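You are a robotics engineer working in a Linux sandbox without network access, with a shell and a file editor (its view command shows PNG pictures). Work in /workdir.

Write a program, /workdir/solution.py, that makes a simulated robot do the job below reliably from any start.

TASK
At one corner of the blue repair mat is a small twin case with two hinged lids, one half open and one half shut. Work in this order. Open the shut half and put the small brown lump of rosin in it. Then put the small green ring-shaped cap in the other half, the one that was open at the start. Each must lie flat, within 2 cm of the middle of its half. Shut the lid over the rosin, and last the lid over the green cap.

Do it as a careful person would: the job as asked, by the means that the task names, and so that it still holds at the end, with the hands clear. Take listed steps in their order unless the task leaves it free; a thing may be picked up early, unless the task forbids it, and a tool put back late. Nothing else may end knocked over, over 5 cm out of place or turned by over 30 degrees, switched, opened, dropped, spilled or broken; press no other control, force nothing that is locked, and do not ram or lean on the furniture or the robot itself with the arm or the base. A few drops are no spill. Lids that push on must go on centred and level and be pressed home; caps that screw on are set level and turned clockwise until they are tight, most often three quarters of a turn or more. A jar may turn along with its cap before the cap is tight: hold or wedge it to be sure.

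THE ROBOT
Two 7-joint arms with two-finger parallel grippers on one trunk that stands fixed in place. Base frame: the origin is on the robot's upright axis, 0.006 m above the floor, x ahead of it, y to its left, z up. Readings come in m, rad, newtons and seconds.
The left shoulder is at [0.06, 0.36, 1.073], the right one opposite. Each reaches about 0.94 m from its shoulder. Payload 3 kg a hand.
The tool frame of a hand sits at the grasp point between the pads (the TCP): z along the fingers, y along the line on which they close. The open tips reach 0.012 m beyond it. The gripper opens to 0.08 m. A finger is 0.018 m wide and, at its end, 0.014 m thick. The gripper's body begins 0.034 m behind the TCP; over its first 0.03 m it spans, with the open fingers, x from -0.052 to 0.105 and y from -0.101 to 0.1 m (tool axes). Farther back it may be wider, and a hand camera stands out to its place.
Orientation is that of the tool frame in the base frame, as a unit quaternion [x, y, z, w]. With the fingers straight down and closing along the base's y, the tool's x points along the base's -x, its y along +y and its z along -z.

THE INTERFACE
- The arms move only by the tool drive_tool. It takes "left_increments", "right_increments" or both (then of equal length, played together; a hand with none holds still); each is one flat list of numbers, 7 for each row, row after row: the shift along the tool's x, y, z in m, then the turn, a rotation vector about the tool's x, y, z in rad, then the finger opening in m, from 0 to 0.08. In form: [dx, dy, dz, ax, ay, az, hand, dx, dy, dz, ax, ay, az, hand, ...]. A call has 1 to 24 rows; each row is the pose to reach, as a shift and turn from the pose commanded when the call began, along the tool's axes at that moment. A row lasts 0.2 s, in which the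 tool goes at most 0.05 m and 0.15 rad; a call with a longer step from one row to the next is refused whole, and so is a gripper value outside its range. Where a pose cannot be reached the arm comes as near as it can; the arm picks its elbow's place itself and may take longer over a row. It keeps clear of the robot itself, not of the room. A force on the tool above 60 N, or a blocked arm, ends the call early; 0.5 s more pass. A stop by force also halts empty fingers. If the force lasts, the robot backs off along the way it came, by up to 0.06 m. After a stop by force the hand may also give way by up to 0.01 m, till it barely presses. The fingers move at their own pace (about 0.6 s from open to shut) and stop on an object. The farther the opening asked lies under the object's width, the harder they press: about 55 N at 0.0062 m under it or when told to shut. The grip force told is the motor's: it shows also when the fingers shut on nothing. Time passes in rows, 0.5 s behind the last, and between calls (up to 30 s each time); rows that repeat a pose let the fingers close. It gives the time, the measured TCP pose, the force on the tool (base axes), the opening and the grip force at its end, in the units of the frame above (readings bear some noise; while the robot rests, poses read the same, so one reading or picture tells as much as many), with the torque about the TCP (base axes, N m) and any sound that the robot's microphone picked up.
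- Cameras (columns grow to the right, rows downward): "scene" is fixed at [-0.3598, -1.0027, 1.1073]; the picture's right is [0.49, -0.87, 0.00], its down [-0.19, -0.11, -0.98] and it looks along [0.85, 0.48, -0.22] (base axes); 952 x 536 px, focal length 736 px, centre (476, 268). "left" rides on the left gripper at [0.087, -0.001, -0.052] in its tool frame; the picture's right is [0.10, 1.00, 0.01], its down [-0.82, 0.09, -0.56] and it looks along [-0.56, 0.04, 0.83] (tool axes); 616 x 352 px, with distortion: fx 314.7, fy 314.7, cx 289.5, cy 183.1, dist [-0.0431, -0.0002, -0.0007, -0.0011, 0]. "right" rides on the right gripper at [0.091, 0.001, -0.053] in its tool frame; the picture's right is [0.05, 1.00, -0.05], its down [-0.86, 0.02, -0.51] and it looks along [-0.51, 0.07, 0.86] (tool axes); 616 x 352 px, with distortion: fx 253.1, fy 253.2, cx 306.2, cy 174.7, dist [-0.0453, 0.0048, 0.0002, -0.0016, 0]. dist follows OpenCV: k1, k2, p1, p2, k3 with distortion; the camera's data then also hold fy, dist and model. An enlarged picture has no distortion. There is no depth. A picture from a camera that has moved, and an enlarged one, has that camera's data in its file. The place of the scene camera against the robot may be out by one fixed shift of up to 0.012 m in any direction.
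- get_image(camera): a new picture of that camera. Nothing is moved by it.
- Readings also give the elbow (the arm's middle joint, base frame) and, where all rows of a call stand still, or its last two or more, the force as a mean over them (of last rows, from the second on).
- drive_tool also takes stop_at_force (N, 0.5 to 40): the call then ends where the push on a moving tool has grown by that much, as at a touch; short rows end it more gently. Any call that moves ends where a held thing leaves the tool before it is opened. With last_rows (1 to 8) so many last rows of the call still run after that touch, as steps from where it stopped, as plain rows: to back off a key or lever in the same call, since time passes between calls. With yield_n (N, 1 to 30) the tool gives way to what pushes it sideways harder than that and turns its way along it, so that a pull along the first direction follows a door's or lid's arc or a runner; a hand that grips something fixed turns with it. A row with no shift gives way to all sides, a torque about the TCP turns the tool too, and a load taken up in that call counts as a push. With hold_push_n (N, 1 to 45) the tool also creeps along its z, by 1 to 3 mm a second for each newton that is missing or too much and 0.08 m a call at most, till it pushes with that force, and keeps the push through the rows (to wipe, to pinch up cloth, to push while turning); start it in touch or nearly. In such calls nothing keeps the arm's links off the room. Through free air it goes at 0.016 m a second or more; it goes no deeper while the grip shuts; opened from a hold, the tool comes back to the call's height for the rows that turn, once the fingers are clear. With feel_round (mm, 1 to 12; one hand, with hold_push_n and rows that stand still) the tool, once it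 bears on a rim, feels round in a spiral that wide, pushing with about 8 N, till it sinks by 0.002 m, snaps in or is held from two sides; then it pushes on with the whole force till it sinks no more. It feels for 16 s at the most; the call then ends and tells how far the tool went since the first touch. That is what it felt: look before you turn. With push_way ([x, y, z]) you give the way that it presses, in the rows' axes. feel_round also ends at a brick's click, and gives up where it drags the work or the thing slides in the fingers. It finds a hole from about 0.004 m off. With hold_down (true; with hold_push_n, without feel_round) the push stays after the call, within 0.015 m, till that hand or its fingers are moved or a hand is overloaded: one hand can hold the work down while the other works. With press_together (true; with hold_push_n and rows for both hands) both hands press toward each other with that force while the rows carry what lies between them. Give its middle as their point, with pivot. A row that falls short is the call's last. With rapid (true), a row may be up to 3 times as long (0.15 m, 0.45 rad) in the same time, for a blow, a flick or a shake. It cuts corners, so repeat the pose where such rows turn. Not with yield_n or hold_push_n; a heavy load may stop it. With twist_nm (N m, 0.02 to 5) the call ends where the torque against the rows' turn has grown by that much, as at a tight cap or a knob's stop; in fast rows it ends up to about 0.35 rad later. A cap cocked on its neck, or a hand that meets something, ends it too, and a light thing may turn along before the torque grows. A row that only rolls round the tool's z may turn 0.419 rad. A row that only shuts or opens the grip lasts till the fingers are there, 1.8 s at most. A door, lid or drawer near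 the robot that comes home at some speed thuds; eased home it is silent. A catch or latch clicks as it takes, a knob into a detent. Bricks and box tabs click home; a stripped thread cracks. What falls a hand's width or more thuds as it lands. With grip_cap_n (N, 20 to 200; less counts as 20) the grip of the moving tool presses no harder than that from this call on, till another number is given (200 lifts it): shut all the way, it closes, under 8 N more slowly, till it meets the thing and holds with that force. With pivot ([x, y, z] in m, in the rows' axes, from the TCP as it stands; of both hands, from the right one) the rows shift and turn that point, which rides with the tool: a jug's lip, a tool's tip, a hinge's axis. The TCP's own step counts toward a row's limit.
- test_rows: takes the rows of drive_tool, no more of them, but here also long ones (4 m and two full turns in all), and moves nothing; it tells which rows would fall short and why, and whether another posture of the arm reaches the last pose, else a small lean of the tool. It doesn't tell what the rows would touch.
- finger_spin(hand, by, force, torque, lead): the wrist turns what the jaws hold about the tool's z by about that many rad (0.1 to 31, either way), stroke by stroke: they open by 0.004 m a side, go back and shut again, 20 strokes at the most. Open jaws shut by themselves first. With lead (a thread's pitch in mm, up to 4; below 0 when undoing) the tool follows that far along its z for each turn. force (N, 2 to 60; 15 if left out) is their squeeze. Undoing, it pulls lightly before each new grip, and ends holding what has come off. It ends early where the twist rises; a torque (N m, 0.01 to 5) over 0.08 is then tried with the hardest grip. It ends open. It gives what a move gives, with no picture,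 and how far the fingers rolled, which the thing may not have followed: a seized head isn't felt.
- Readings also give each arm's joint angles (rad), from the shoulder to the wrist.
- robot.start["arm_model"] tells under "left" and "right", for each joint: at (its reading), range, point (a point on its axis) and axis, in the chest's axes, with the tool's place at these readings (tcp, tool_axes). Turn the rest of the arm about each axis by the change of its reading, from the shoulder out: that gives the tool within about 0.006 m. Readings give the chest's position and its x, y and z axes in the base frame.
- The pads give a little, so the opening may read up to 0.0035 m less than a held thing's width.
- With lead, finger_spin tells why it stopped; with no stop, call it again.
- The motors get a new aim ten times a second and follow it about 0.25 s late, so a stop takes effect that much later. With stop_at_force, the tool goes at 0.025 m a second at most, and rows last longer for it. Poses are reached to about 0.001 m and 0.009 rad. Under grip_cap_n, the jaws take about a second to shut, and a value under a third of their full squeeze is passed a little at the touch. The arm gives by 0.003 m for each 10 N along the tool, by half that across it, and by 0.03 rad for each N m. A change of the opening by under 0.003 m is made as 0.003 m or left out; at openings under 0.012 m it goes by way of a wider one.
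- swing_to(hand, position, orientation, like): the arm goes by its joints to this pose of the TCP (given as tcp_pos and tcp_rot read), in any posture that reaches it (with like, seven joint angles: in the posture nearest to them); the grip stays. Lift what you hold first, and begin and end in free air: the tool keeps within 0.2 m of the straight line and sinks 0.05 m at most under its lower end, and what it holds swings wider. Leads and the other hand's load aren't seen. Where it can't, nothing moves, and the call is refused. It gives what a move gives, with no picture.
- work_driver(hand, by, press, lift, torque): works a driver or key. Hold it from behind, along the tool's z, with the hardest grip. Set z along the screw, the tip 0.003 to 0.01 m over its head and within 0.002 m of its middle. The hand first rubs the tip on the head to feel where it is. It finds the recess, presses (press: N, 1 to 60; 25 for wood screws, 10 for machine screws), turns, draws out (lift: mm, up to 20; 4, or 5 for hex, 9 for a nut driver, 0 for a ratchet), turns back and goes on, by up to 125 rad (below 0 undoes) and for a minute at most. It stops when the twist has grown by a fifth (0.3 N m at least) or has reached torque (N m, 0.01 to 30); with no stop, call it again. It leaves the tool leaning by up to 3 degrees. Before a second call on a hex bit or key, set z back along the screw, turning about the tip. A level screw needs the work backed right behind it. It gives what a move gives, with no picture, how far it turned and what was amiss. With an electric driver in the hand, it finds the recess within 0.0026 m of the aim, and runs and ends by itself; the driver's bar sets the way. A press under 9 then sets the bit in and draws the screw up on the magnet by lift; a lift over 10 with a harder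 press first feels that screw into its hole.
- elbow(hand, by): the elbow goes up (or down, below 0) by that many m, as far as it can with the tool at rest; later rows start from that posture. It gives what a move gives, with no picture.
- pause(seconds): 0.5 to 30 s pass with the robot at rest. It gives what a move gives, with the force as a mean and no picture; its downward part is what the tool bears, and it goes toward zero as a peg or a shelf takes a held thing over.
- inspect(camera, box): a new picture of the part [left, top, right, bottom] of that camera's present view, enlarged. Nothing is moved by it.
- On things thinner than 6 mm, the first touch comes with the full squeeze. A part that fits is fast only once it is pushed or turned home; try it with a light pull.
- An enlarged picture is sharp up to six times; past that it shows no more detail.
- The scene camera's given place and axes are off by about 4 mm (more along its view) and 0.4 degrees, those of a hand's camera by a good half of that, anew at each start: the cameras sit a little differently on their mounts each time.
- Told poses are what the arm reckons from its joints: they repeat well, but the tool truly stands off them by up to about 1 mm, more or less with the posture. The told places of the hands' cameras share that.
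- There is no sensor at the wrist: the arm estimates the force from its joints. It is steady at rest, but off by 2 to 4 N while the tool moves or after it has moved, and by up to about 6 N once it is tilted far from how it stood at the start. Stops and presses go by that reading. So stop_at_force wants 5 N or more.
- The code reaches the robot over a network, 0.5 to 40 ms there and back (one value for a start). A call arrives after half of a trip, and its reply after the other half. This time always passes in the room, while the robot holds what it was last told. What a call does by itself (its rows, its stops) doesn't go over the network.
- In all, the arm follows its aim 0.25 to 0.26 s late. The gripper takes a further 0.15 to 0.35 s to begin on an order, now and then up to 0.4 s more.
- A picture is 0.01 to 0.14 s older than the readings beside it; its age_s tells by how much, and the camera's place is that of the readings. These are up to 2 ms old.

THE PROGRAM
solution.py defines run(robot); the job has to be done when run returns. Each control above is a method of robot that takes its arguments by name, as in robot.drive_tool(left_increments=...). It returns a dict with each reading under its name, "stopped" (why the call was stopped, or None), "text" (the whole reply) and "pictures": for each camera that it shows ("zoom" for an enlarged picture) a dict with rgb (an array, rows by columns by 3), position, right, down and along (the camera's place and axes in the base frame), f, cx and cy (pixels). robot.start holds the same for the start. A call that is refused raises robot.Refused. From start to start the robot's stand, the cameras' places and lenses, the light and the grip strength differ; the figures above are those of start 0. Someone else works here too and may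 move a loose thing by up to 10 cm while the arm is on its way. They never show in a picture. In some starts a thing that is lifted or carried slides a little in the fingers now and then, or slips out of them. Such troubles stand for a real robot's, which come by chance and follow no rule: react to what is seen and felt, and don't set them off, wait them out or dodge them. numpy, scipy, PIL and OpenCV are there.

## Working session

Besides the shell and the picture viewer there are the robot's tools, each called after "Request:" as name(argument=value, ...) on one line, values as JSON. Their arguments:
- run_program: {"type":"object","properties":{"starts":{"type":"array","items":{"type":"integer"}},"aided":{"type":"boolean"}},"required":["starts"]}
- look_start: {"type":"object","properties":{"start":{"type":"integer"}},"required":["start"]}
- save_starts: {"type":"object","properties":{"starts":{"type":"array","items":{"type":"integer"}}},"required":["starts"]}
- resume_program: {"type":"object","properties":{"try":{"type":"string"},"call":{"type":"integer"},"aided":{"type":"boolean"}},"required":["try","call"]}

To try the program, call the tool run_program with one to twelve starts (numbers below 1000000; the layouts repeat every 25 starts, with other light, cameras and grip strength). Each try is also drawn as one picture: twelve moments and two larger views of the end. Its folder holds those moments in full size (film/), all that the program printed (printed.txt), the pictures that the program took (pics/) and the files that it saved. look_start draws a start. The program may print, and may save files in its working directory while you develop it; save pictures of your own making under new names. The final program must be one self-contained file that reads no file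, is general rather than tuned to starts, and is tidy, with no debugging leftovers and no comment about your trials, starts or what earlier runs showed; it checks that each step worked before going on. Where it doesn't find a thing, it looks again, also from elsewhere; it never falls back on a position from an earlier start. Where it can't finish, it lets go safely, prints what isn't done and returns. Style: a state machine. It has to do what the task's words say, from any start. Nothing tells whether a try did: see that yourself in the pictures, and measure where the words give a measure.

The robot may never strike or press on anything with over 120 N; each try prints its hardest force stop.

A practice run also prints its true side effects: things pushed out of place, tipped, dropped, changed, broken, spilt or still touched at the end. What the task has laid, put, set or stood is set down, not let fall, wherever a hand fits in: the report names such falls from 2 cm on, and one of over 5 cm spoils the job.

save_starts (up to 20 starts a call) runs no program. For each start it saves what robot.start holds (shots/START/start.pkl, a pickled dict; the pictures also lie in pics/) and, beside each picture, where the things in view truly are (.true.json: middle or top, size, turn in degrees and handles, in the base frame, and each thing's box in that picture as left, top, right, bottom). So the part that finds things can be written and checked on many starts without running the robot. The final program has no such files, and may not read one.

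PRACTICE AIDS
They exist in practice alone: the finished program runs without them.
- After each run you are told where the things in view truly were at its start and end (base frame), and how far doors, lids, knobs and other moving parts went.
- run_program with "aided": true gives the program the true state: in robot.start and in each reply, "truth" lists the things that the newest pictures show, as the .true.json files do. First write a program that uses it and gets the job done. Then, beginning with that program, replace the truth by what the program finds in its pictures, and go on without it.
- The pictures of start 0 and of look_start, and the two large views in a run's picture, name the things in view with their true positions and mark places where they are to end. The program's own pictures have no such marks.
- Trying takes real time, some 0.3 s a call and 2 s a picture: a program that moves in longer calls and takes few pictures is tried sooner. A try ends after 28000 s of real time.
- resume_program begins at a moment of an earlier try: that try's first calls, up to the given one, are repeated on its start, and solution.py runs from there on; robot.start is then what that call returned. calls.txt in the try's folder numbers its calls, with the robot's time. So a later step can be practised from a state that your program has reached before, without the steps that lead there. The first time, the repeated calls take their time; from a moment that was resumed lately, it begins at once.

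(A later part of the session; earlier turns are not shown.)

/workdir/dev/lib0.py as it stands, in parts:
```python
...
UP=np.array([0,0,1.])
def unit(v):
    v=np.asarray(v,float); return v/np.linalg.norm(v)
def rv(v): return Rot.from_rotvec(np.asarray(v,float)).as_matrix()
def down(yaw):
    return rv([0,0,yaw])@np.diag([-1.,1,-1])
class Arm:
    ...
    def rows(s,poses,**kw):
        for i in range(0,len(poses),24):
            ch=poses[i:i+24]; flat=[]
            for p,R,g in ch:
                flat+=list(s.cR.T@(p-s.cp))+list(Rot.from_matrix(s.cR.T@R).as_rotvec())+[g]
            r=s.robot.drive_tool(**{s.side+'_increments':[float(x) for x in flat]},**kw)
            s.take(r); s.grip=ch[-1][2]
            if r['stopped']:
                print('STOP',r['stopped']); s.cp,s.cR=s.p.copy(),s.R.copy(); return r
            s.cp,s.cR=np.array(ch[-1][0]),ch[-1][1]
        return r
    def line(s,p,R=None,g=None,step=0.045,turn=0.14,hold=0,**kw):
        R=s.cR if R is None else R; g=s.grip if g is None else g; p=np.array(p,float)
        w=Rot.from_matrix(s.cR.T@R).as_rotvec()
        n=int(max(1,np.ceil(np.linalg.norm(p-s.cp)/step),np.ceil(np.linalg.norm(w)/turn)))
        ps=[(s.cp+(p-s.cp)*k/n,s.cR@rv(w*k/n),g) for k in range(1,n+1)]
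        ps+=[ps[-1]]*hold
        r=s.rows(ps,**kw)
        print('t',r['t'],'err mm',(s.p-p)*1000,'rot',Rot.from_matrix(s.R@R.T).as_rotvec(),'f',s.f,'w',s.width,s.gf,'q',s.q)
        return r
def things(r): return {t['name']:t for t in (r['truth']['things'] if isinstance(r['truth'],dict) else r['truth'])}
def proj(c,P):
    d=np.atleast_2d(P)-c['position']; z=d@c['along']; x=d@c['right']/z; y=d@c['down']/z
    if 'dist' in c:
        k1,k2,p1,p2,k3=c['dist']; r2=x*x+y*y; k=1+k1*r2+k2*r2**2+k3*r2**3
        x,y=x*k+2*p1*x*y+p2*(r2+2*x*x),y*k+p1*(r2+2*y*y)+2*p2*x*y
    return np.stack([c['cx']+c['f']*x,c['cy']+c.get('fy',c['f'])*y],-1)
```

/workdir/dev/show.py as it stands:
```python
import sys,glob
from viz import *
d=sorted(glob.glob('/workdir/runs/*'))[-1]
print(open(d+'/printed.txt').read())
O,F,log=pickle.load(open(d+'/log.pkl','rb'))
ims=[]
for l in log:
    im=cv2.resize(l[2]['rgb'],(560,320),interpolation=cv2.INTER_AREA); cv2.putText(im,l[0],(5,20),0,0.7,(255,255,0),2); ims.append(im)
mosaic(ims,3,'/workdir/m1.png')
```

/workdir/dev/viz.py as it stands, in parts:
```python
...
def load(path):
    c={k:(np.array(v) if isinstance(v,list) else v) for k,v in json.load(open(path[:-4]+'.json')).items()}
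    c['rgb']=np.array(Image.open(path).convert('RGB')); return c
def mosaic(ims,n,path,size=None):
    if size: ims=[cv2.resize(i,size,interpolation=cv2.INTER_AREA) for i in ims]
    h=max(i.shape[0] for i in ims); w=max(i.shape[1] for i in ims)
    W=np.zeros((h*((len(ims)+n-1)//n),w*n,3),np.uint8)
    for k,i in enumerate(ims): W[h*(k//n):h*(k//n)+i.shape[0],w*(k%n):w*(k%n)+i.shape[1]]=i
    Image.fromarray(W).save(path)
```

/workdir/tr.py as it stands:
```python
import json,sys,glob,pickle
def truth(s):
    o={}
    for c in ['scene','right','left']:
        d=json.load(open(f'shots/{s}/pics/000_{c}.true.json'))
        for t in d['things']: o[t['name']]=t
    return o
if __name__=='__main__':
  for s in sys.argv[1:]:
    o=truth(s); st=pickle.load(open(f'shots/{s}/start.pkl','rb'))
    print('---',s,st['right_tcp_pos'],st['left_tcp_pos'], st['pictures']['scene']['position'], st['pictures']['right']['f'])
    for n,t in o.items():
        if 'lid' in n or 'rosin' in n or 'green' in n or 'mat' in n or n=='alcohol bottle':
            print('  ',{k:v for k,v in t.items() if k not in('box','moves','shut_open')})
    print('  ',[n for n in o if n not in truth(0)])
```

View /workdir/m1.png

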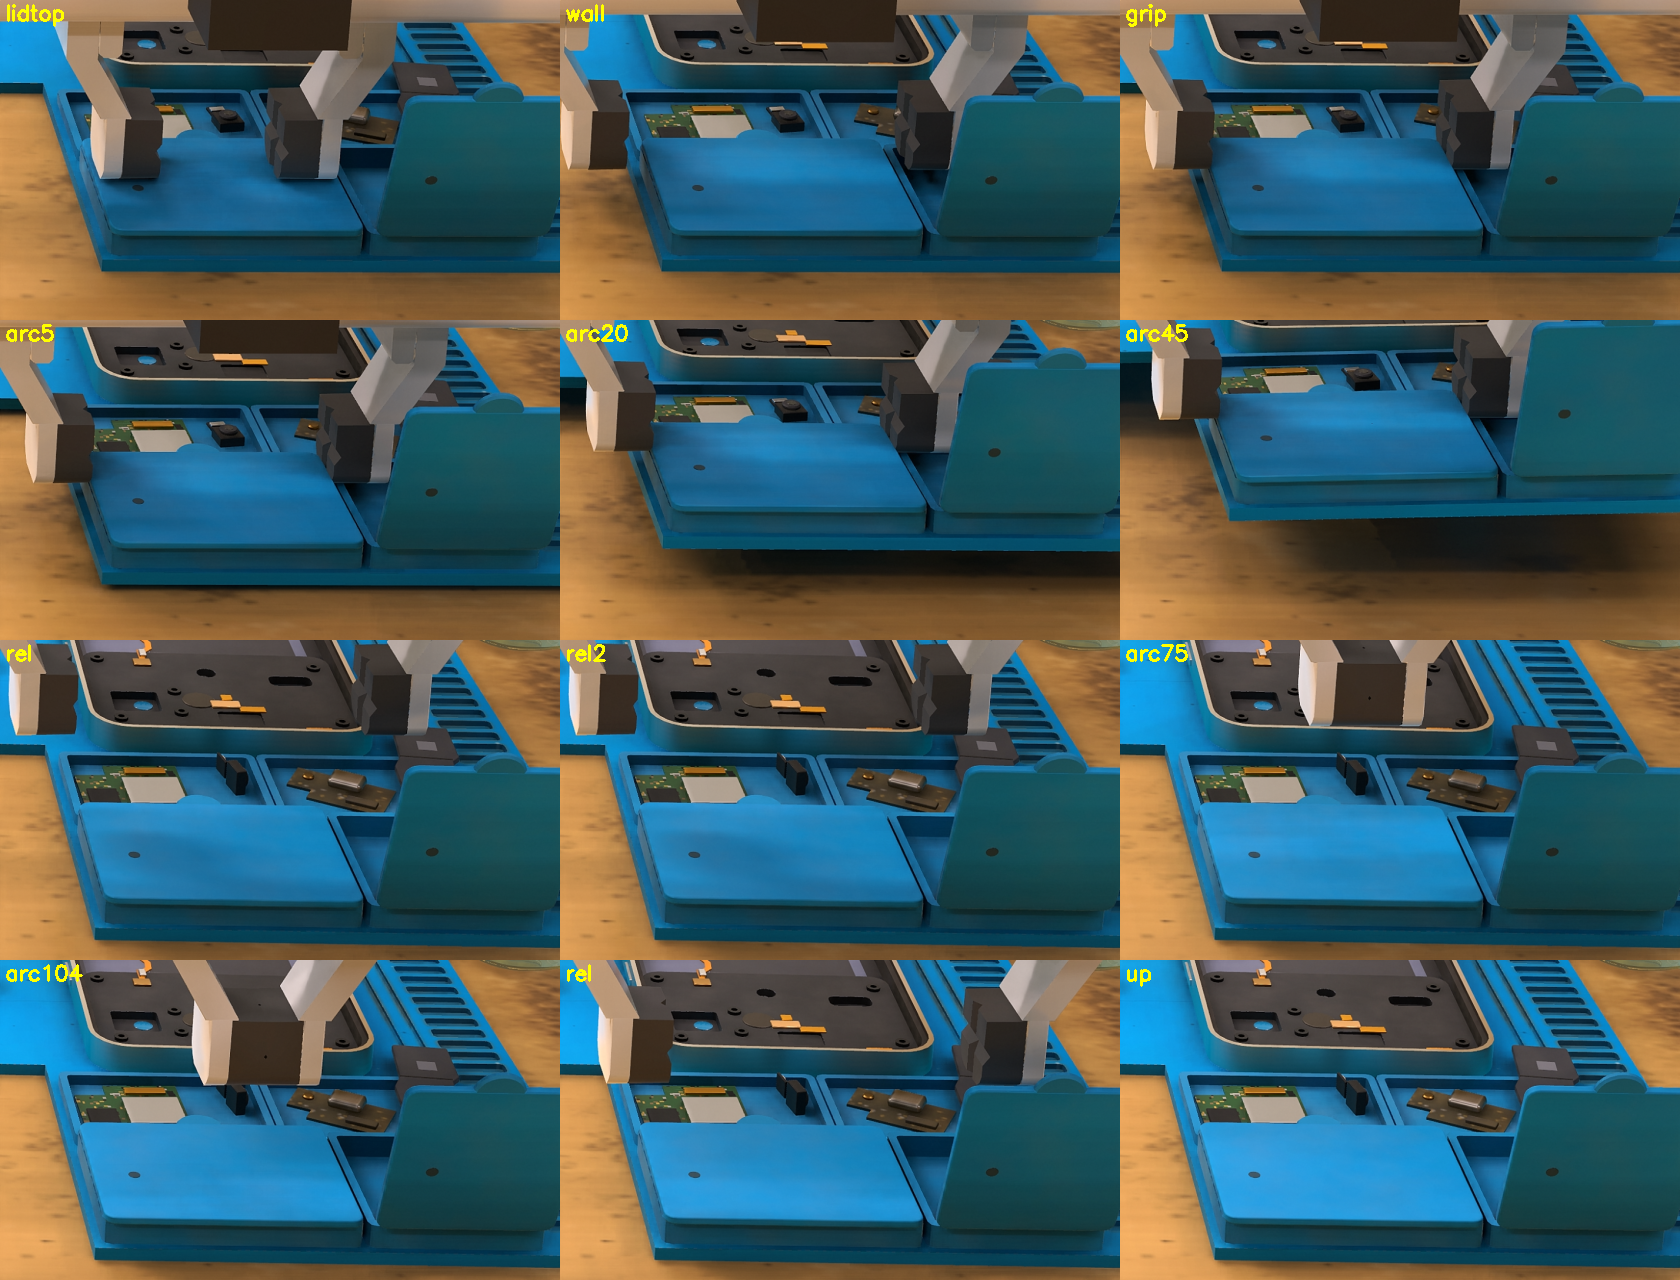

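```bash
cd /workdir; cat > dev/exp.py <<'E'
import builtins
_log=open('out.txt','w')
def print(*a,**k): builtins.print(*a,file=_log,flush=True)
class Exp:
    def __init__(s,robot,side):
        T=things(robot.start); s.robot=robot
        s.a=Arm(robot,side); s.T=T
        L,Rr=T['left screw box lid'],T['right screw box lid']
        Y=unit(L['axis']); X=np.cross(Y,UP); s.O=(np.array(L['pivot'])+Rr['pivot'])/2
        s.yaw=np.arctan2(X[1],X[0]); s.F=np.stack([X,Y,UP],1); s.log=[]
    def W(s,*p): return s.O+s.F@np.array(p)/1000
    def loc(s): return (s.a.p-s.O)@s.F*1000
    def snap(s,tag,cam='scene',at=(-25,-10,15),half=0.07,zoom=True):
        r=s.robot.get_image(camera=cam); c=r['pictures'][cam]; T=things(r); a=s.a
        P=s.W(*at); u,v=proj(c,P)[0]; h=half*c['f']/((P-c['position'])@c['along'])
        H,W=c['rgb'].shape[:2]
        f=lambda p:np.round((np.array(p)-s.O)@s.F*1000).astype(int).tolist()
        print('==',tag,'tcp',s.loc().round(1),'f',(a.f@s.F).round(1),a.width,a.gf,[(T[n].get('now'),f(T[n]['pivot'])) for n in ('right screw box lid','left screw box lid') if n in T],[l for l in a.r['text'].split('\n') if not l.startswith(('left','right','chest','t:','stopped in'))])
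        if zoom:
            z=s.robot.inspect(camera=cam,box=[int(max(0,u-h)),int(max(0,v-h*.56)),int(min(W,u+h)),int(min(H,v+h*.56))])
            s.log.append((tag,c,z['pictures']['zoom'],a.p,a.R))
            pickle.dump((s.O,s.F,s.log),open('log.pkl','wb'))
        return T
E
sed -i "s/^        print('t',r\['t'\]/        if 0: print('t',r['t']/; s/print('STOP',r\['stopped'\])/print('STOP',r['stopped'][:70])/" dev/lib0.py
sed -i "s/printed.txt/out.txt/" dev/show.py
cat > dev/e3.py <<'E'
def run(robot):
    e=Exp(robot,'right'); a=e.a; W=e.W; R0=down(e.yaw)
    a.line(W(-39,-27,150),R0,g=0.072)
    a.line(W(-39,-27,20),g=0.072,hold=2)
    a.line(W(-39,-27,6),step=0.001,stop_at_force=6)
    z=e.loc()[2]; print(z)
    for dz,x,turn in ((1.2,-39,1),(1.2,-47,0)):
        a.line(W(x,-27,z+6)); a.line(W(x,-27,z+dz),hold=2)
        a.line(a.cp,g=0.0,grip_cap_n=20); e.snap('grip')
        c=np.array([x,-27,z+dz])
        def pose(t):
            Q=rv([0,np.radians(t),0])
            if turn: return (W(*(Q@c)),e.F@Q@e.F.T@R0,0.0)
            k=np.array([-42,0,0.]); return (W(*(c-k+Q@k)),R0,0.0)
        for t in (3,6,9,12):
            a.rows([pose(t-2),pose(t-1),pose(t),pose(t),pose(t)]); e.snap('arc%d'%t,zoom=t in (6,12))
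        a.rows([pose(t) for t in range(11,-1,-1)])
        a.line(a.cp,g=0.072,hold=3); e.snap('rel',zoom=False)
    a.line(a.cp+[0,0,0.05])
E
cat dev/lib0.py dev/exp.py dev/e3.py > solution.py
```

```text
(no output)
```

Request:
run_program(starts=[1], aided=true)

```text
start 1: the program ran to its end; ended at 36 s after 40 calls; force stops 0; side effects: none; picture: runs/005_start1/film.png
truly, at the start (base frame, m): right screw box lid middle [0.639, 0.094, 0.794], turned to -0.0 degrees (shut 0.0, open 110.0); rosin lump middle [0.524, 0.034, 0.791], turned -86.0 degrees; silicone repair mat middle [0.526, -0.048, 0.79], turned -84.0 degrees; green tube cap middle [0.457, 0.019, 0.789], turned 117.0 degrees; left screw box lid middle [0.665, 0.151, 0.816], turned to 110.0 degrees (shut 0.0, open 110.0); alcohol bottle cap middle [0.476, 0.198, 0.964], turned 7.0 degrees; alcohol bottle middle [0.476, 0.198, 0.874], turned 7.0 degrees; nozzle cap middle [0.727, -0.202, 0.901], turned -134.0 degrees; old phone battery middle [0.457, -0.155, 0.793], turned -89.0 degrees; opened phone middle [0.457, -0.144, 0.793], turned -89.0 degrees; bamboo toothbrush middle [0.49, -0.251, 0.795], turned 33.0 degrees; SIM tray middle [0.474, 0.115, 0.79], turned -97.0 degrees; green screwdriver middle [0.495, -0.261, 0.792], turned -150.0 degrees; yellow-capped screwdriver middle [0.444, -0.257, 0.792], turned -153.0 degrees; vibration motor board middle [0.641, -0.2, 0.794], turned 6.0 degrees; front camera module middle [0.601, -0.225, 0.79], turned -36.0 degrees
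truly, at the end (base frame, m): right screw box lid middle [0.639, 0.094, 0.794], turned to -0.0 degrees (shut 0.0, open 110.0); rosin lump middle [0.524, 0.034, 0.791], turned -86.0 degrees; silicone repair mat middle [0.526, -0.048, 0.79], turned -84.0 degrees; green tube cap middle [0.457, 0.019, 0.789], turned 117.0 degrees; left screw box lid middle [0.665, 0.151, 0.816], turned to 110.0 degrees (shut 0.0, open 110.0); spare logic board middle [0.598, 0.079, 0.789], turned -83.0 degrees; camera module middle [0.59, 0.102, 0.789], turned 105.0 degrees; spare charging board middle [0.59, 0.134, 0.789], turned -108.0 degrees; board cover plate middle [0.58, 0.157, 0.791], turned -92.0 degrees; phone back cover middle [0.49, 0.101, 0.791], turned -85.0 degrees; SIM tray middle [0.475, 0.115, 0.79], turned -97.0 degrees; alcohol bottle middle [0.476, 0.198, 0.874], turned 7.0 degrees; alcohol bottle cap middle [0.476, 0.198, 0.964], turned 7.0 degrees; left desk drawer middle [0.567, -0.076, 0.687], slid to 0.0 (shut 0.0, open 0.31); opened phone middle [0.457, -0.145, 0.793], turned -89.0 degrees; antenna board middle [0.643, -0.186, 0.79], turned 7.0 degrees
truly, parts that move: right screw box lid turns from 0 (shut) to 110 (open) degrees: -0 at the start, -0 to -0 on the way, -0 at the end; left screw box lid turns from 0 (shut) to 110 (open) degrees: 110 at the start, 110 to 110 on the way, 110 at the end; left desk drawer slides from 0 (shut) to 310 (open) mm: 0 at the start, 0 to 0 on the way, 0 at the end
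```

```bash
cd /workdir/dev; python3 show.py | cut -c1-230
```

```text
STOP stopped in row 13 (right hand): the force on the tool changed by as mu
11.699999999999932
== grip tcp [-39.2 -27.   12.6] f [-0.3  0.8  0.3] 0.0611 18.9 [(-0.0, [0, -27, 0]), (110.0, [0, 27, 0])] []
STOP stopped in row 4 (right hand): the held thing left the tool; the comma
== arc3 tcp [-37.9 -27.6  14.8] f [0.2 0.3 1.5] 0.0571 0.0 [(-0.0, [0, -28, 0]), (110.0, [0, 27, 0])] []
== arc6 tcp [-37.3 -27.2  16.9] f [-0.5  0.1  0.3] 0.0252 0.1 [(-0.0, [0, -28, 0]), (110.0, [0, 27, 0])] []
== arc9 tcp [-36.8 -26.6  18.9] f [ 0.4 -0.3 -0.4] 0.0 25.2 [(-0.0, [0, -28, 0]), (110.0, [0, 27, 0])] []
== arc12 tcp [-35.6 -26.8  20.5] f [0.  0.4 0.4] 0.0 25.2 [(-0.0, [0, -28, 0]), (110.0, [0, 27, 0])] []
== rel tcp [-39.2 -26.7  13.1] f [ 0.1 -0.4  0.7] 0.0718 0.1 [(-0.0, [0, -28, 0]), (110.0, [0, 27, 0])] []
== grip tcp [-47.4 -27.3  13. ] f [-0.4  0.1  0.5] 0.0611 19.2 [(-0.0, [0, -28, 0]), (110.0, [0, 27, 0])] []
STOP stopped in row 3 (right hand): the held thing left the tool; the comma
== arc3 tcp [-46.6 -27.5  14.9] f [-0.1  0.1 -0.3] 0.0571 0.1 [(-0.0, [0, -28, 0]), (110.0, [0, 27, 0])] []
== arc6 tcp [-46.8 -27.   17.4] f [-0.1 -0.8  0.2] 0.0252 0.0 [(-0.0, [0, -28, 0]), (110.0, [0, 27, 0])] []
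== arc9 tcp [-47.  -27.1  19.5] f [-0.2  1.1  0.1] 0.0 25.1 [(-0.0, [0, -28, 0]), (110.0, [0, 27, 0])] []
== arc12 tcp [-46.6 -26.9  22. ] f [-0.2 -0.3  0. ] 0.0 25.6 [(-0.0, [0, -28, 0]), (110.0, [0, 27, 0])] []
== rel tcp [-47.1 -26.7  13. ] f [0.4 0.2 1.9] 0.072 0.0 [(-0.0, [0, -28, 0]), (110.0, [0, 27, 0])] []
```

```bash
cd /workdir; cat > dev/e4.py <<'E'
def run(robot):
    e=Exp(robot,'right'); a=e.a; W=e.W; R0=down(e.yaw); R1=down(e.yaw+np.pi/2)
    a.line(W(-39,-27,150),R0,g=0.072)
    a.line(W(-39,-27,20),g=0.072,hold=2)
    a.line(W(-39,-27,6),step=0.001,stop_at_force=6)
    z=e.loc()[2]; print(z)
    for dz,x,turn,cap in ((0.7,-37,1,20),(0.7,-37,1,60)):
        a.line(W(x,-27,z+6)); a.line(W(x,-27,z+dz),hold=2)
        a.line(a.cp,g=0.0,grip_cap_n=cap); e.snap('grip',at=(-40,-58,0),half=0.03)
        c=np.array([x,-27,z+dz])
        def pose(t):
            Q=rv([0,np.radians(t),0]); k=np.array([-10,0,0.])
            return (W(*(k+Q@(c-k))),e.F@Q@e.F.T@R0,0.0)
        for t in (2,4,6,8):
            r=a.rows([pose(t-1.5),pose(t-1),pose(t-.5),pose(t),pose(t),pose(t)]); e.snap('arc%d'%t,zoom=t in (8,)); print(np.array(r['right_ft_torque'])@e.F)
            if r['stopped']: break
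        if not r['stopped']: a.rows([pose(t) for t in range(7,-1,-1)])
        a.line(a.cp,R0,g=0.072,hold=3); e.snap('rel',zoom=False)
    a.line(W(-39,-27,80))
    a.line(W(0,20,80),R1,g=0.06)
    a.line(W(-8,20,40)); e.snap('behind')
    for x in (-16,-20,-24,-28,-32,-36,-42,-50,-58):
        a.line(W(x,20,40),step=0.002,hold=3); e.snap('x%d'%x,zoom=x in(-32,-58))
    a.line(W(-58,20,70)); a.line(W(-45,25,70),g=0.0,hold=3)
    for z in (36,30,24,20,17,16,15,14,13,12,11,10):
        a.line(W(-45,25,z),step=0.002,hold=3); e.snap('z%d'%z,zoom=z in (20,10))
    a.line(a.cp+[0,0,0.05]); e.snap('end')
E
cat dev/lib0.py dev/exp.py dev/e4.py > solution.py
```

```text
(no output)
```

Request:
run_program(starts=[1], aided=true)

```text
start 1: the program ran to its end; ended at 82 s after 93 calls; force stops 0; side effects: none; picture: runs/006_start1/film.png
truly, at the start (base frame, m): right screw box lid middle [0.639, 0.094, 0.794], turned to -0.0 degrees (shut 0.0, open 110.0); rosin lump middle [0.524, 0.034, 0.791], turned -86.0 degrees; silicone repair mat middle [0.526, -0.048, 0.79], turned -84.0 degrees; green tube cap middle [0.457, 0.019, 0.789], turned 117.0 degrees; left screw box lid middle [0.665, 0.151, 0.816], turned to 110.0 degrees (shut 0.0, open 110.0); alcohol bottle cap middle [0.476, 0.198, 0.964], turned 7.0 degrees; alcohol bottle middle [0.476, 0.198, 0.874], turned 7.0 degrees; nozzle cap middle [0.727, -0.202, 0.901], turned -134.0 degrees; old phone battery middle [0.457, -0.155, 0.793], turned -89.0 degrees; opened phone middle [0.457, -0.144, 0.793], turned -89.0 degrees; bamboo toothbrush middle [0.49, -0.251, 0.795], turned 33.0 degrees; SIM tray middle [0.474, 0.115, 0.79], turned -97.0 degrees; green screwdriver middle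 [0.495, -0.261, 0.792], turned -150.0 degrees; yellow-capped screwdriver middle [0.444, -0.257, 0.792], turned -153.0 degrees; vibration motor board middle [0.641, -0.2, 0.794], turned 6.0 degrees; front camera module middle [0.601, -0.225, 0.79], turned -36.0 degrees
truly, at the end (base frame, m): right screw box lid middle [0.639, 0.095, 0.794], turned to -0.0 degrees (shut 0.0, open 110.0); rosin lump middle [0.525, 0.034, 0.791], turned -86.0 degrees; silicone repair mat middle [0.526, -0.047, 0.79], turned -84.0 degrees; green tube cap middle [0.458, 0.019, 0.789], turned 117.0 degrees; left screw box lid middle [0.634, 0.148, 0.796], turned to 4.7 degrees (shut 0.0, open 110.0); spare charging board middle [0.59, 0.134, 0.789], turned -108.0 degrees; board cover plate middle [0.58, 0.158, 0.791], turned -92.0 degrees; camera module middle [0.591, 0.102, 0.789], turned 104.0 degrees; spare logic board middle [0.598, 0.08, 0.789], turned -83.0 degrees; phone back cover middle [0.491, 0.101, 0.791], turned -85.0 degrees; alcohol bottle middle [0.476, 0.198, 0.874], turned 7.0 degrees; SIM tray middle [0.475, 0.115, 0.79], turned -97.0 degrees; phone screw middle [0.463, 0.105, 0.79], turned -79.0 degrees; phone screw middle [0.456, 0.097, 0.79], turned -69.0 degrees; phone screw middle [0.441, 0.121, 0.79], turned -49.0 degrees; phone screw middle [0.44, 0.129, 0.79], turned 8.0 degrees
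truly, parts that move: right screw box lid turns from 0 (shut) to 110 (open) degrees: -0 at the start, -0 to 0.5 on the way, -0 at the end; left screw box lid turns from 0 (shut) to 110 (open) degrees: 110 at the start, 3.1 to 110 on the way, 4.7 at the end; left desk drawer slides from 0 (shut) to 310 (open) mm: 0 at the start, 0 to 0 on the way, 0 at the end
```

```bash
cd /workdir/dev; python3 show.py | cut -c1-230
```

```text
STOP stopped in row 13 (right hand): the force on the tool changed by as mu
11.699999999999932
== grip tcp [-36.6 -27.1  12. ] f [-2.  -1.7  2.2] 0.0611 19.0 [(0.0, [0, -27, 0]), (110.0, [0, 27, 0])] []
== arc2 tcp [-35.7 -27.2  12.5] f [ 0.3  0.2 -0.2] 0.0611 19.7 [(0.0, [0, -27, 1]), (110.0, [0, 27, 1])] []
[-0.1443 -0.0357  0.23  ]
== arc4 tcp [-35.4 -27.2  13.4] f [-0.6 -0.1 -1.2] 0.0611 19.5 [(0.1, [0, -28, 2]), (110.0, [0, 27, 2])] []
[ 0.0008 -0.191  -0.22  ]
== arc6 tcp [-34.9 -27.1  14.2] f [-0.6 -0.3 -3.8] 0.0611 19.2 [(0.1, [1, -28, 2]), (110.0, [0, 27, 3])] []
[ 0.0774 -0.2289 -0.1   ]
== arc8 tcp [-34.7 -26.4  15.7] f [ 1.9  1.8 -2.2] 0.0611 19.7 [(0.1, [0, -27, 4]), (110.0, [0, 28, 4])] []
[-0.169   0.1176 -0.09  ]
STOP stopped in row 8 (right hand): the held thing left the tool; the comma
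== rel tcp [-36.4 -27.1  13. ] f [-0.   0.8  1.3] 0.0722 0.2 [(-0.0, [0, -27, 0]), (110.0, [0, 28, 0])] []
== grip tcp [-37.1 -26.8  11.6] f [-0.9 -1.1  0.5] 0.0607 49.2 [(0.1, [0, -27, 0]), (110.0, [0, 27, 0])] []
== arc2 tcp [-36.7 -26.7  11.8] f [-3.  -1.7  0.9] 0.0607 48.5 [(0.1, [0, -27, 0]), (110.0, [0, 27, 0])] []
[ 0.2771 -0.5406  0.03  ]
== arc4 tcp [-36.5 -26.8  12.1] f [-2.3 -0.9 -2.3] 0.0607 49.3 [(0.2, [0, -27, 0]), (110.0, [0, 27, 0])] []
[-0.0015 -0.5124 -0.07  ]
== arc6 tcp [-36.  -26.7  12.6] f [ 0.8 -0.3 -3.7] 0.0607 49.3 [(0.3, [1, -27, 1]), (110.0, [0, 27, 1])] []
[-0.0971 -0.5631 -0.03  ]
== arc8 tcp [-35.4 -26.5  13.5] f [ 0.4 -0.6 -4.2] 0.0607 49.4 [(0.5, [1, -27, 1]), (110.0, [0, 28, 1])] []
[-0.0135 -0.5313 -0.01  ]
== rel tcp [-37.  -26.8  11.6] f [-0.6 -0.3  0.7] 0.0716 0.0 [(-0.0, [0, -27, 0]), (110.0, [0, 27, 0])] []
== behind tcp [-7.4 19.8 40.2] f [-0.2  0.4  1.6] 0.0596 0.0 [(-0.0, [0, -27, 0]), (110.0, [0, 27, 0])] []
== x-16 tcp [-15.9  20.   39. ] f [0.5 1.2 1. ] 0.0596 0.0 [(-0.0, [0, -27, 0]), (105.7, [0, 27, 0])] []
== x-20 tcp [-20.2  20.1  38.6] f [ 0.1 -0.2  0.7] 0.0596 0.2 [(-0.0, [0, -27, 0]), (100.9, [0, 27, 0])] []
== x-24 tcp [-23.9  20.4  38.3] f [0.3 0.6 0.7] 0.0596 0.0 [(-0.0, [0, -27, 0]), (96.0, [0, 27, 0])] []
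== x-28 tcp [-28.4  20.5  38.3] f [ 0.1 -0.  -0.2] 0.0596 0.1 [(-0.0, [0, -27, 0]), (90.1, [0, 27, 0])] []
== x-32 tcp [-32.1  20.5  38.2] f [ 0.  -0.5  1.7] 0.0596 0.1 [(-0.0, [0, -27, 0]), (81.7, [0, 27, 0])] []
== x-36 tcp [-36.6  20.2  39.1] f [1.1 0.9 0.7] 0.0596 0.0 [(-0.0, [0, -27, 0]), (72.2, [0, 27, 0])] []
== x-42 tcp [-41.9  20.   38.8] f [ 1.2 -0.3  0.7] 0.0596 0.1 [(-0.0, [0, -27, 0]), (62.4, [0, 27, 0])] []
== x-50 tcp [-50.2  19.8  38.5] f [0.8 1.  0. ] 0.0596 0.0 [(-0.0, [0, -27, 0]), (49.0, [0, 27, 0])] []
== x-58 tcp [-58.3  20.1  38.6] f [ 1.6 -0.2 -0.3] 0.0596 0.1 [(-0.0, [0, -27, 0]), (39.9, [0, 27, 0])] []
== z36 tcp [-45.5  25.3  35. ] f [-0.1 -0.3  1.9] 0.0 36.5 [(-0.0, [0, -27, 0]), (22.9, [0, 27, 0])] []
== z30 tcp [-45.3  25.2  28.9] f [-1.2  0.2  1.6] 0.0 37.0 [(-0.0, [0, -27, 0]), (18.6, [0, 27, 0])] []
== z24 tcp [-45.   25.5  23. ] f [-0.1  0.5  0.9] 0.0 36.8 [(-0.0, [0, -27, 0]), (11.4, [0, 27, 0])] []
== z20 tcp [-45.2  25.2  18.7] f [-1.   0.7  1.4] 0.0 35.7 [(-0.0, [0, -27, 0]), (5.8, [0, 27, 0])] []
== z17 tcp [-45.2  25.4  17.3] f [-1.5 -1.   4.3] 0.0 36.2 [(-0.0, [0, -27, 0]), (4.3, [0, 27, 0])] []
== z16 tcp [-45.2  25.4  17.2] f [-2.  -1.4  5.4] 0.0 36.0 [(-0.0, [0, -27, 0]), (4.2, [0, 27, 0])] []
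== z15 tcp [-45.2  25.4  17. ] f [-2.6 -2.   7.1] 0.0 36.6 [(-0.0, [0, -27, 0]), (4.0, [0, 27, 0])] []
== z14 tcp [-45.2  25.4  16.8] f [-3.1 -2.3  9.3] 0.0 36.7 [(-0.0, [0, -27, 0]), (3.8, [0, 27, 0])] []
== z13 tcp [-45.3  25.3  16.6] f [-3.9 -2.9 11.6] 0.0 36.3 [(-0.0, [0, -27, 0]), (3.7, [0, 27, 0])] []
== z12 tcp [-45.3  25.4  16.4] f [-5.2 -3.4 13.4] 0.0 36.8 [(-0.0, [1, -27, 0]), (3.5, [0, 27, 0])] []
== z11 tcp [-45.3  25.4  16.2] f [-6.1 -3.6 15.2] 0.0 36.7 [(-0.0, [1, -27, 0]), (3.3, [0, 27, 0])] []
== z10 tcp [-45.3  25.4  16.1] f [-6.7 -4.2 16.7] 0.0 36.5 [(-0.0, [1, -27, 0]), (3.1, [0, 27, 0])] []
== end tcp [-45.6  25.3  58.4] f [0.5 0.8 0.3] 0.0 36.0 [(-0.0, [1, -27, 0]), (4.7, [0, 27, 0])] []
```

```bash
cd /workdir; sed -i "s/T=things(robot.start); s.robot=robot/T=things(robot.get_image(camera='scene')); s.robot=robot/" dev/exp.py; cat > dev/e5.py <<'E'
def run(robot):
    e=Exp(robot,'right'); a=e.a; W=e.W; R0=down(e.yaw); R1=down(e.yaw+np.pi/2)
    a.line(W(-40,25,22),R1,g=0.0)
    for z in (14,10,8,6,4,2,0,-2,-4,-6,-8):
        a.line(W(-40,25,z),step=0.002,hold=3); T=e.snap('z%d'%z,zoom=False)
        if a.f[2]>48: break
    a.line(a.cp+[0,0,0.06]); e.snap('end')
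E
cat dev/lib0.py dev/exp.py dev/e5.py > solution.py
```

```text
(no output)
```

Request:
resume_program(try="006_start1", call=91, aided=true)

```text
start 1: the program ran to its end; ended at 102 s after 27 calls; force stops 0; side effects: none; picture: runs/007_start1/film.png
truly, at the start (base frame, m): right screw box lid middle [0.639, 0.094, 0.794], turned to -0.0 degrees (shut 0.0, open 110.0); rosin lump middle [0.524, 0.034, 0.791], turned -86.0 degrees; silicone repair mat middle [0.526, -0.048, 0.79], turned -84.0 degrees; green tube cap middle [0.457, 0.019, 0.789], turned 117.0 degrees; left screw box lid middle [0.665, 0.151, 0.816], turned to 110.0 degrees (shut 0.0, open 110.0); alcohol bottle cap middle [0.476, 0.198, 0.964], turned 7.0 degrees; alcohol bottle middle [0.476, 0.198, 0.874], turned 7.0 degrees; nozzle cap middle [0.727, -0.202, 0.901], turned -134.0 degrees; old phone battery middle [0.457, -0.155, 0.793], turned -89.0 degrees; opened phone middle [0.457, -0.144, 0.793], turned -89.0 degrees; bamboo toothbrush middle [0.49, -0.251, 0.795], turned 33.0 degrees; SIM tray middle [0.474, 0.115, 0.79], turned -97.0 degrees; green screwdriver middle [0.495, -0.261, 0.792], turned -150.0 degrees; yellow-capped screwdriver middle [0.444, -0.257, 0.792], turned -153.0 degrees; vibration motor board middle [0.641, -0.2, 0.794], turned 6.0 degrees; front camera module middle [0.601, -0.225, 0.79], turned -36.0 degrees
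truly, at the end (base frame, m): right screw box lid middle [0.64, 0.095, 0.794], turned to -0.0 degrees (shut 0.0, open 110.0); rosin lump middle [0.525, 0.035, 0.791], turned -86.0 degrees; silicone repair mat middle [0.527, -0.047, 0.79], turned -84.0 degrees; green tube cap middle [0.458, 0.02, 0.789], turned 117.0 degrees; left screw box lid middle [0.635, 0.148, 0.794], turned to -0.0 degrees (shut 0.0, open 110.0); spare charging board middle [0.591, 0.135, 0.789], turned -108.0 degrees; board cover plate middle [0.581, 0.158, 0.791], turned -92.0 degrees; camera module middle [0.591, 0.103, 0.789], turned 104.0 degrees; spare logic board middle [0.598, 0.08, 0.789], turned -83.0 degrees; phone back cover middle [0.491, 0.102, 0.791], turned -85.0 degrees; alcohol bottle middle [0.476, 0.198, 0.874], turned 7.0 degrees; SIM tray middle [0.475, 0.116, 0.79], turned -97.0 degrees; phone screw middle [0.464, 0.105, 0.79], turned -79.0 degrees; phone screw middle [0.44, 0.13, 0.79], turned 8.0 degrees; left desk drawer middle [0.567, -0.076, 0.687], slid to 0.0 (shut 0.0, open 0.31); opened phone middle [0.458, -0.143, 0.793], turned -89.0 degrees
truly, parts that move: right screw box lid turns from 0 (shut) to 110 (open) degrees: -0 at the start, -0 to 0.5 on the way, -0 at the end; left screw box lid turns from 0 (shut) to 110 (open) degrees: 110 at the start, -0 to 110 on the way, -0 at the end; left desk drawer slides from 0 (shut) to 310 (open) mm: 0 at the start, 0 to 0 on the way, 0 at the end
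```

```bash
cd /workdir/dev; python3 show.py | cut -c1-230
```

```text
== z14 tcp [-39.5  24.5  16.8] f [-2.5 -1.2  6.6] 0.0 36.9 [(-0.0, [0, -27, 0]), (4.1, [0, 27, 0])] []
== z10 tcp [-39.5  24.5  16.3] f [-4.4 -3.4 11.8] 0.0 36.3 [(-0.0, [0, -27, 0]), (3.6, [0, 28, 0])] []
== z8 tcp [-39.6  24.4  16.2] f [-6.  -4.6 15.4] 0.0 36.1 [(-0.0, [0, -27, 0]), (3.2, [0, 28, 0])] []
== z6 tcp [-39.6  24.5  15.9] f [-7.5 -5.8 18.9] 0.0 36.2 [(-0.0, [0, -27, 0]), (2.9, [0, 28, 0])] []
== z4 tcp [-39.3  24.5  13.8] f [-8.4 -5.7 19. ] 0.0 36.9 [(-0.0, [0, -27, 0]), (-0.0, [0, 28, 0])] ['heard: click']
== z2 tcp [-39.3  24.5  13.8] f [-9.  -6.3 20.8] 0.0 36.6 [(-0.0, [0, -27, 0]), (-0.0, [0, 28, 0])] []
== z0 tcp [-39.3  24.5  13.8] f [-10.7  -7.5  24.4] 0.0 36.4 [(-0.0, [0, -27, 0]), (-0.0, [0, 28, 0])] []
== z-2 tcp [-39.2  24.6  13.8] f [-12.2  -8.5  28. ] 0.0 36.1 [(-0.0, [0, -27, 0]), (-0.0, [0, 28, 0])] []
== z-4 tcp [-39.1  24.6  13.7] f [-13.8 -10.   31.5] 0.0 36.2 [(-0.0, [0, -27, 0]), (-0.0, [1, 28, 0])] []
== z-6 tcp [-39.1  24.7  13.7] f [-15.3 -11.1  35.1] 0.0 37.1 [(-0.0, [0, -27, 0]), (-0.0, [1, 28, 0])] []
== z-8 tcp [-39.   24.6  13.7] f [-16.9 -12.4  38.6] 0.0 36.8 [(-0.0, [0, -27, 0]), (-0.0, [1, 28, 0])] []
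== end tcp [-39.9  24.9  51.4] f [ 0.  -0.8 -0.2] 0.0 36.6 [(-0.0, [0, -27, 0]), (-0.0, [1, 28, 0])] []
```

```bash
cd /workdir; cat >> dev/exp.py <<'E'
    def rec(s):
        a=s.a; s.data=getattr(s,'data',[]); s.data.append((a.cp,a.cR,a.p,a.R,a.q,a.f,np.array(a.r[a.side+'_ft_torque'])))
        pickle.dump(s.data,open('data.pkl','wb'))
        print('      tq',(s.data[-1][-1]@s.F).round(2),'rot',np.degrees(Rot.from_matrix(a.R@down(s.yaw).T).as_rotvec()@s.F).round(1))
E
cat > dev/e6.py <<'E'
def run(robot):
    e=Exp(robot,'right'); a=e.a; W=e.W; R0=down(e.yaw)
    RX=lambda t:rv(e.F[:,0]*np.radians(t))
    R=RX(3.5)@R0
    a.line(W(-37,-28,150),R,g=0.068)
    a.line(W(-37,-28,16),hold=2)
    a.line(W(-37,-28,4),step=0.001,stop_at_force=6); e.snap('touch'); e.rec()
    a.line(a.cp-[0,0,0.001],R,g=0.0); e.snap('grip'); e.rec()
    k=W(-37,-58,-3); c=a.cp.copy()
    pose=lambda t:(k+RX(t)@(c-k),RX(t)@R,0.0)
    for t in range(1,14):
        r=a.rows([pose(t-.5),pose(t)]); T=e.snap('roll%d'%t,zoom=False); e.rec()
        if r['stopped'] or T['right screw box lid']['now']>4: break
    e.snap('done')
    a.line(a.cp,g=0.072,hold=3); e.snap('rel')
    a.line(a.cp+[0,0,0.05]); e.snap('up')
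E
cat dev/lib0.py dev/exp.py dev/e6.py > solution.py
```

```text
(no output)
```

Request:
run_program(starts=[1], aided=true)

```text
start 1: the program ran to its end; ended at 17 s after 29 calls; force stops 0; side effects: none; picture: runs/008_start1/film.png
truly, at the start (base frame, m): right screw box lid middle [0.639, 0.094, 0.794], turned to -0.0 degrees (shut 0.0, open 110.0); rosin lump middle [0.524, 0.034, 0.791], turned -86.0 degrees; silicone repair mat middle [0.526, -0.048, 0.79], turned -84.0 degrees; green tube cap middle [0.457, 0.019, 0.789], turned 117.0 degrees; left screw box lid middle [0.665, 0.151, 0.816], turned to 110.0 degrees (shut 0.0, open 110.0); alcohol bottle cap middle [0.476, 0.198, 0.964], turned 7.0 degrees; alcohol bottle middle [0.476, 0.198, 0.874], turned 7.0 degrees; nozzle cap middle [0.727, -0.202, 0.901], turned -134.0 degrees; old phone battery middle [0.457, -0.155, 0.793], turned -89.0 degrees; opened phone middle [0.457, -0.144, 0.793], turned -89.0 degrees; bamboo toothbrush middle [0.49, -0.251, 0.795], turned 33.0 degrees; SIM tray middle [0.474, 0.115, 0.79], turned -97.0 degrees; green screwdriver middle [0.495, -0.261, 0.792], turned -150.0 degrees; yellow-capped screwdriver middle [0.444, -0.257, 0.792], turned -153.0 degrees; vibration motor board middle [0.641, -0.2, 0.794], turned 6.0 degrees; front camera module middle [0.601, -0.225, 0.79], turned -36.0 degrees
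truly, at the end (base frame, m): right screw box lid middle [0.639, 0.093, 0.797], turned to 7.0 degrees (shut 0.0, open 110.0); rosin lump middle [0.524, 0.032, 0.791], turned -86.0 degrees; silicone repair mat middle [0.526, -0.049, 0.79], turned -84.0 degrees; green tube cap middle [0.457, 0.018, 0.789], turned 117.0 degrees; left screw box lid middle [0.665, 0.149, 0.816], turned to 110.0 degrees (shut 0.0, open 110.0); spare logic board middle [0.598, 0.078, 0.789], turned -83.0 degrees; camera module middle [0.59, 0.1, 0.789], turned 104.0 degrees; spare charging board middle [0.59, 0.132, 0.789], turned -108.0 degrees; board cover plate middle [0.58, 0.156, 0.791], turned -92.0 degrees; phone back cover middle [0.49, 0.099, 0.791], turned -85.0 degrees; SIM tray middle [0.475, 0.113, 0.79], turned -97.0 degrees; alcohol bottle middle [0.476, 0.198, 0.874], turned 7.0 degrees; alcohol bottle cap middle [0.476, 0.198, 0.964], turned 7.0 degrees; left desk drawer middle [0.567, -0.076, 0.687], slid to 0.0 (shut 0.0, open 0.31); solder wire coil middle [0.669, -0.185, 0.789], turned -86.0 degrees; antenna board middle [0.643, -0.188, 0.79], turned 7.0 degrees
truly, parts that move: right screw box lid turns from 0 (shut) to 110 (open) degrees: -0 at the start, -0 to 7 on the way, 7 at the end; left screw box lid turns from 0 (shut) to 110 (open) degrees: 110 at the start, 110 to 110 on the way, 110 at the end; left desk drawer slides from 0 (shut) to 310 (open) mm: 0 at the start, 0 to 0 on the way, 0 at the end
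```

```bash
cd /workdir/dev; python3 show.py | cut -c1-230
```

```text
STOP stopped in row 11 (right hand): the force on the tool changed by as mu
== touch tcp [-37.2 -28.4   9.7] f [-0.3 -0.2  2.2] 0.068 0.1 [(-0.0, [0, -27, 0]), (110.0, [0, 27, 0])] []
      tq [-0.06  0.07 -0.02] rot [ 3.4 -0.1  0.1]
== grip tcp [-37.1 -27.9   9.8] f [0.6 2.9 2.6] 0.0609 49.0 [(0.0, [0, -27, 0]), (110.0, [0, 27, 0])] []
      tq [-0.25  0.03 -0.18] rot [ 3.6 -0.1  0.1]
== roll1 tcp [-37.1 -27.9   9.8] f [2.2 4.2 2.7] 0.0609 49.0 [(0.0, [0, -27, 0]), (110.0, [0, 27, 0])] []
      tq [-0.63  0.3  -0.02] rot [ 3.6 -0.1  0.1]
== roll2 tcp [-37.4 -28.4   9.8] f [3.8 5.2 1.8] 0.0609 49.0 [(0.1, [0, -28, 1]), (110.0, [-1, 27, 1])] []
      tq [-1.38  0.78 -0.04] rot [ 3.7 -0.1  0.2]
== roll3 tcp [-37.7 -28.5  10. ] f [0.4 3.2 1.4] 0.0609 49.0 [(0.2, [0, -28, 1]), (110.0, [-1, 26, 1])] []
      tq [-1.57 -0.04  0.15] rot [3.8 0.  0.2]
== roll4 tcp [-37.6 -28.7  11.8] f [3.  3.8 1.7] 0.0609 49.1 [(0.3, [0, -28, 2]), (110.0, [-1, 26, 3])] []
      tq [-1.84  0.06  0.05] rot [ 4.1 -0.1  0.2]
== roll5 tcp [-37.6 -28.7  12.3] f [0.4 4.  2.3] 0.0609 48.9 [(0.5, [0, -28, 3]), (110.0, [-1, 26, 3])] []
      tq [-2.36  0.06  0.09] rot [ 4.4 -0.1  0.2]
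== roll6 tcp [-36.6 -30.5  12.1] f [-0.5 -0.6  2.4] 0.0615 48.7 [(6.9, [0, -29, 0]), (110.0, [0, 25, 0])] []
      tq [-0.83  0.16 -0.13] rot [ 8.3  0.  -0.1]
== done tcp [-36.6 -30.5  12.1] f [-0.5 -0.6  2.4] 0.0615 48.7 [(6.9, [0, -29, 0]), (110.0, [0, 25, 0])] []
== rel tcp [-37.  -29.5  10.8] f [-0.7  0.3  0.7] 0.0725 0.0 [(7.0, [0, -29, 0]), (110.0, [0, 25, 0])] []
== up tcp [-37.6 -30.1  60.9] f [-0.  -0.1  0.5] 0.0725 0.0 [(7.0, [0, -29, 0]), (110.0, [0, 25, 0])] []
```

```bash
cd /workdir; cat > dev/ov.py <<'E'
import sys; sys.path+=['/workdir','/workdir/dev']
from viz import *
from tr import truth
def frame(T):
    L,Rr=T['left screw box lid'],T['right screw box lid']
    O=(np.array(L['pivot'])+Rr['pivot'])/2
    d=O-T['silicone repair mat']['centre']; yaw=np.arctan2(d[1],d[0])-np.arctan2(156.7,150)
    return O,rv([0,0,yaw])
def box(im,c,O,F,lo,hi,col):
    import itertools
    cs=list(itertools.product(*zip(lo,hi)))
    for a,b in itertools.combinations(cs,2):
        if sum(x!=y for x,y in zip(a,b))==1:
            P=O+np.linspace(a,b,30)/1000@F.T; P=P[(P-c['position'])@c['along']>0.05]
            if len(P): cv2.polylines(im,[np.clip(proj(c,P),-5000,5000).astype(np.int32)],False,col,1)
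if __name__=='__main__':
  ims=[]
  for s in (2,4,10,9):
    O,F=frame(truth(s)); c=pickle.load(open(f'shots/{s}/start.pkl','rb'))['pictures']['scene']; im=c['rgb'].copy()
    print(s,(c['position']-O)@F)
    box(im,c,O,F,(-272,80,-10),(-225,120,400),(255,0,0))
    box(im,c,O,F,(140,68,-10),(185,110,400),(255,0,0))
    box(im,c,O,F,(-225,115,-10),(140,116,400),(255,0,255))
    box(im,c,O,F,(-85,-680,-10),(200,-335,110),(0,255,0))
    box(im,c,O,F,(120,-680,100),(280,-335,330),(0,255,0))
    ims.append(im)
  mosaic(ims,2,'m1.png')
E
python3 dev/ov.py; ls runs/008_start1/film | head -30
```

```text
2 [-0.0749 -0.8935  0.4534]
4 [ 0.5482 -0.0484  0.3553]
10 [ 0.5861 -0.1327  0.2711]
9 [-0.4069 -0.9421  0.3329]
00_0s.png
01_0s.png
02_6s.png
03_8s.png
04_9s.png
05_10s.png
06_11s.png
07_12s.png
08_14s.png
09_14s.png
10_17s.png
11_17s.png
```

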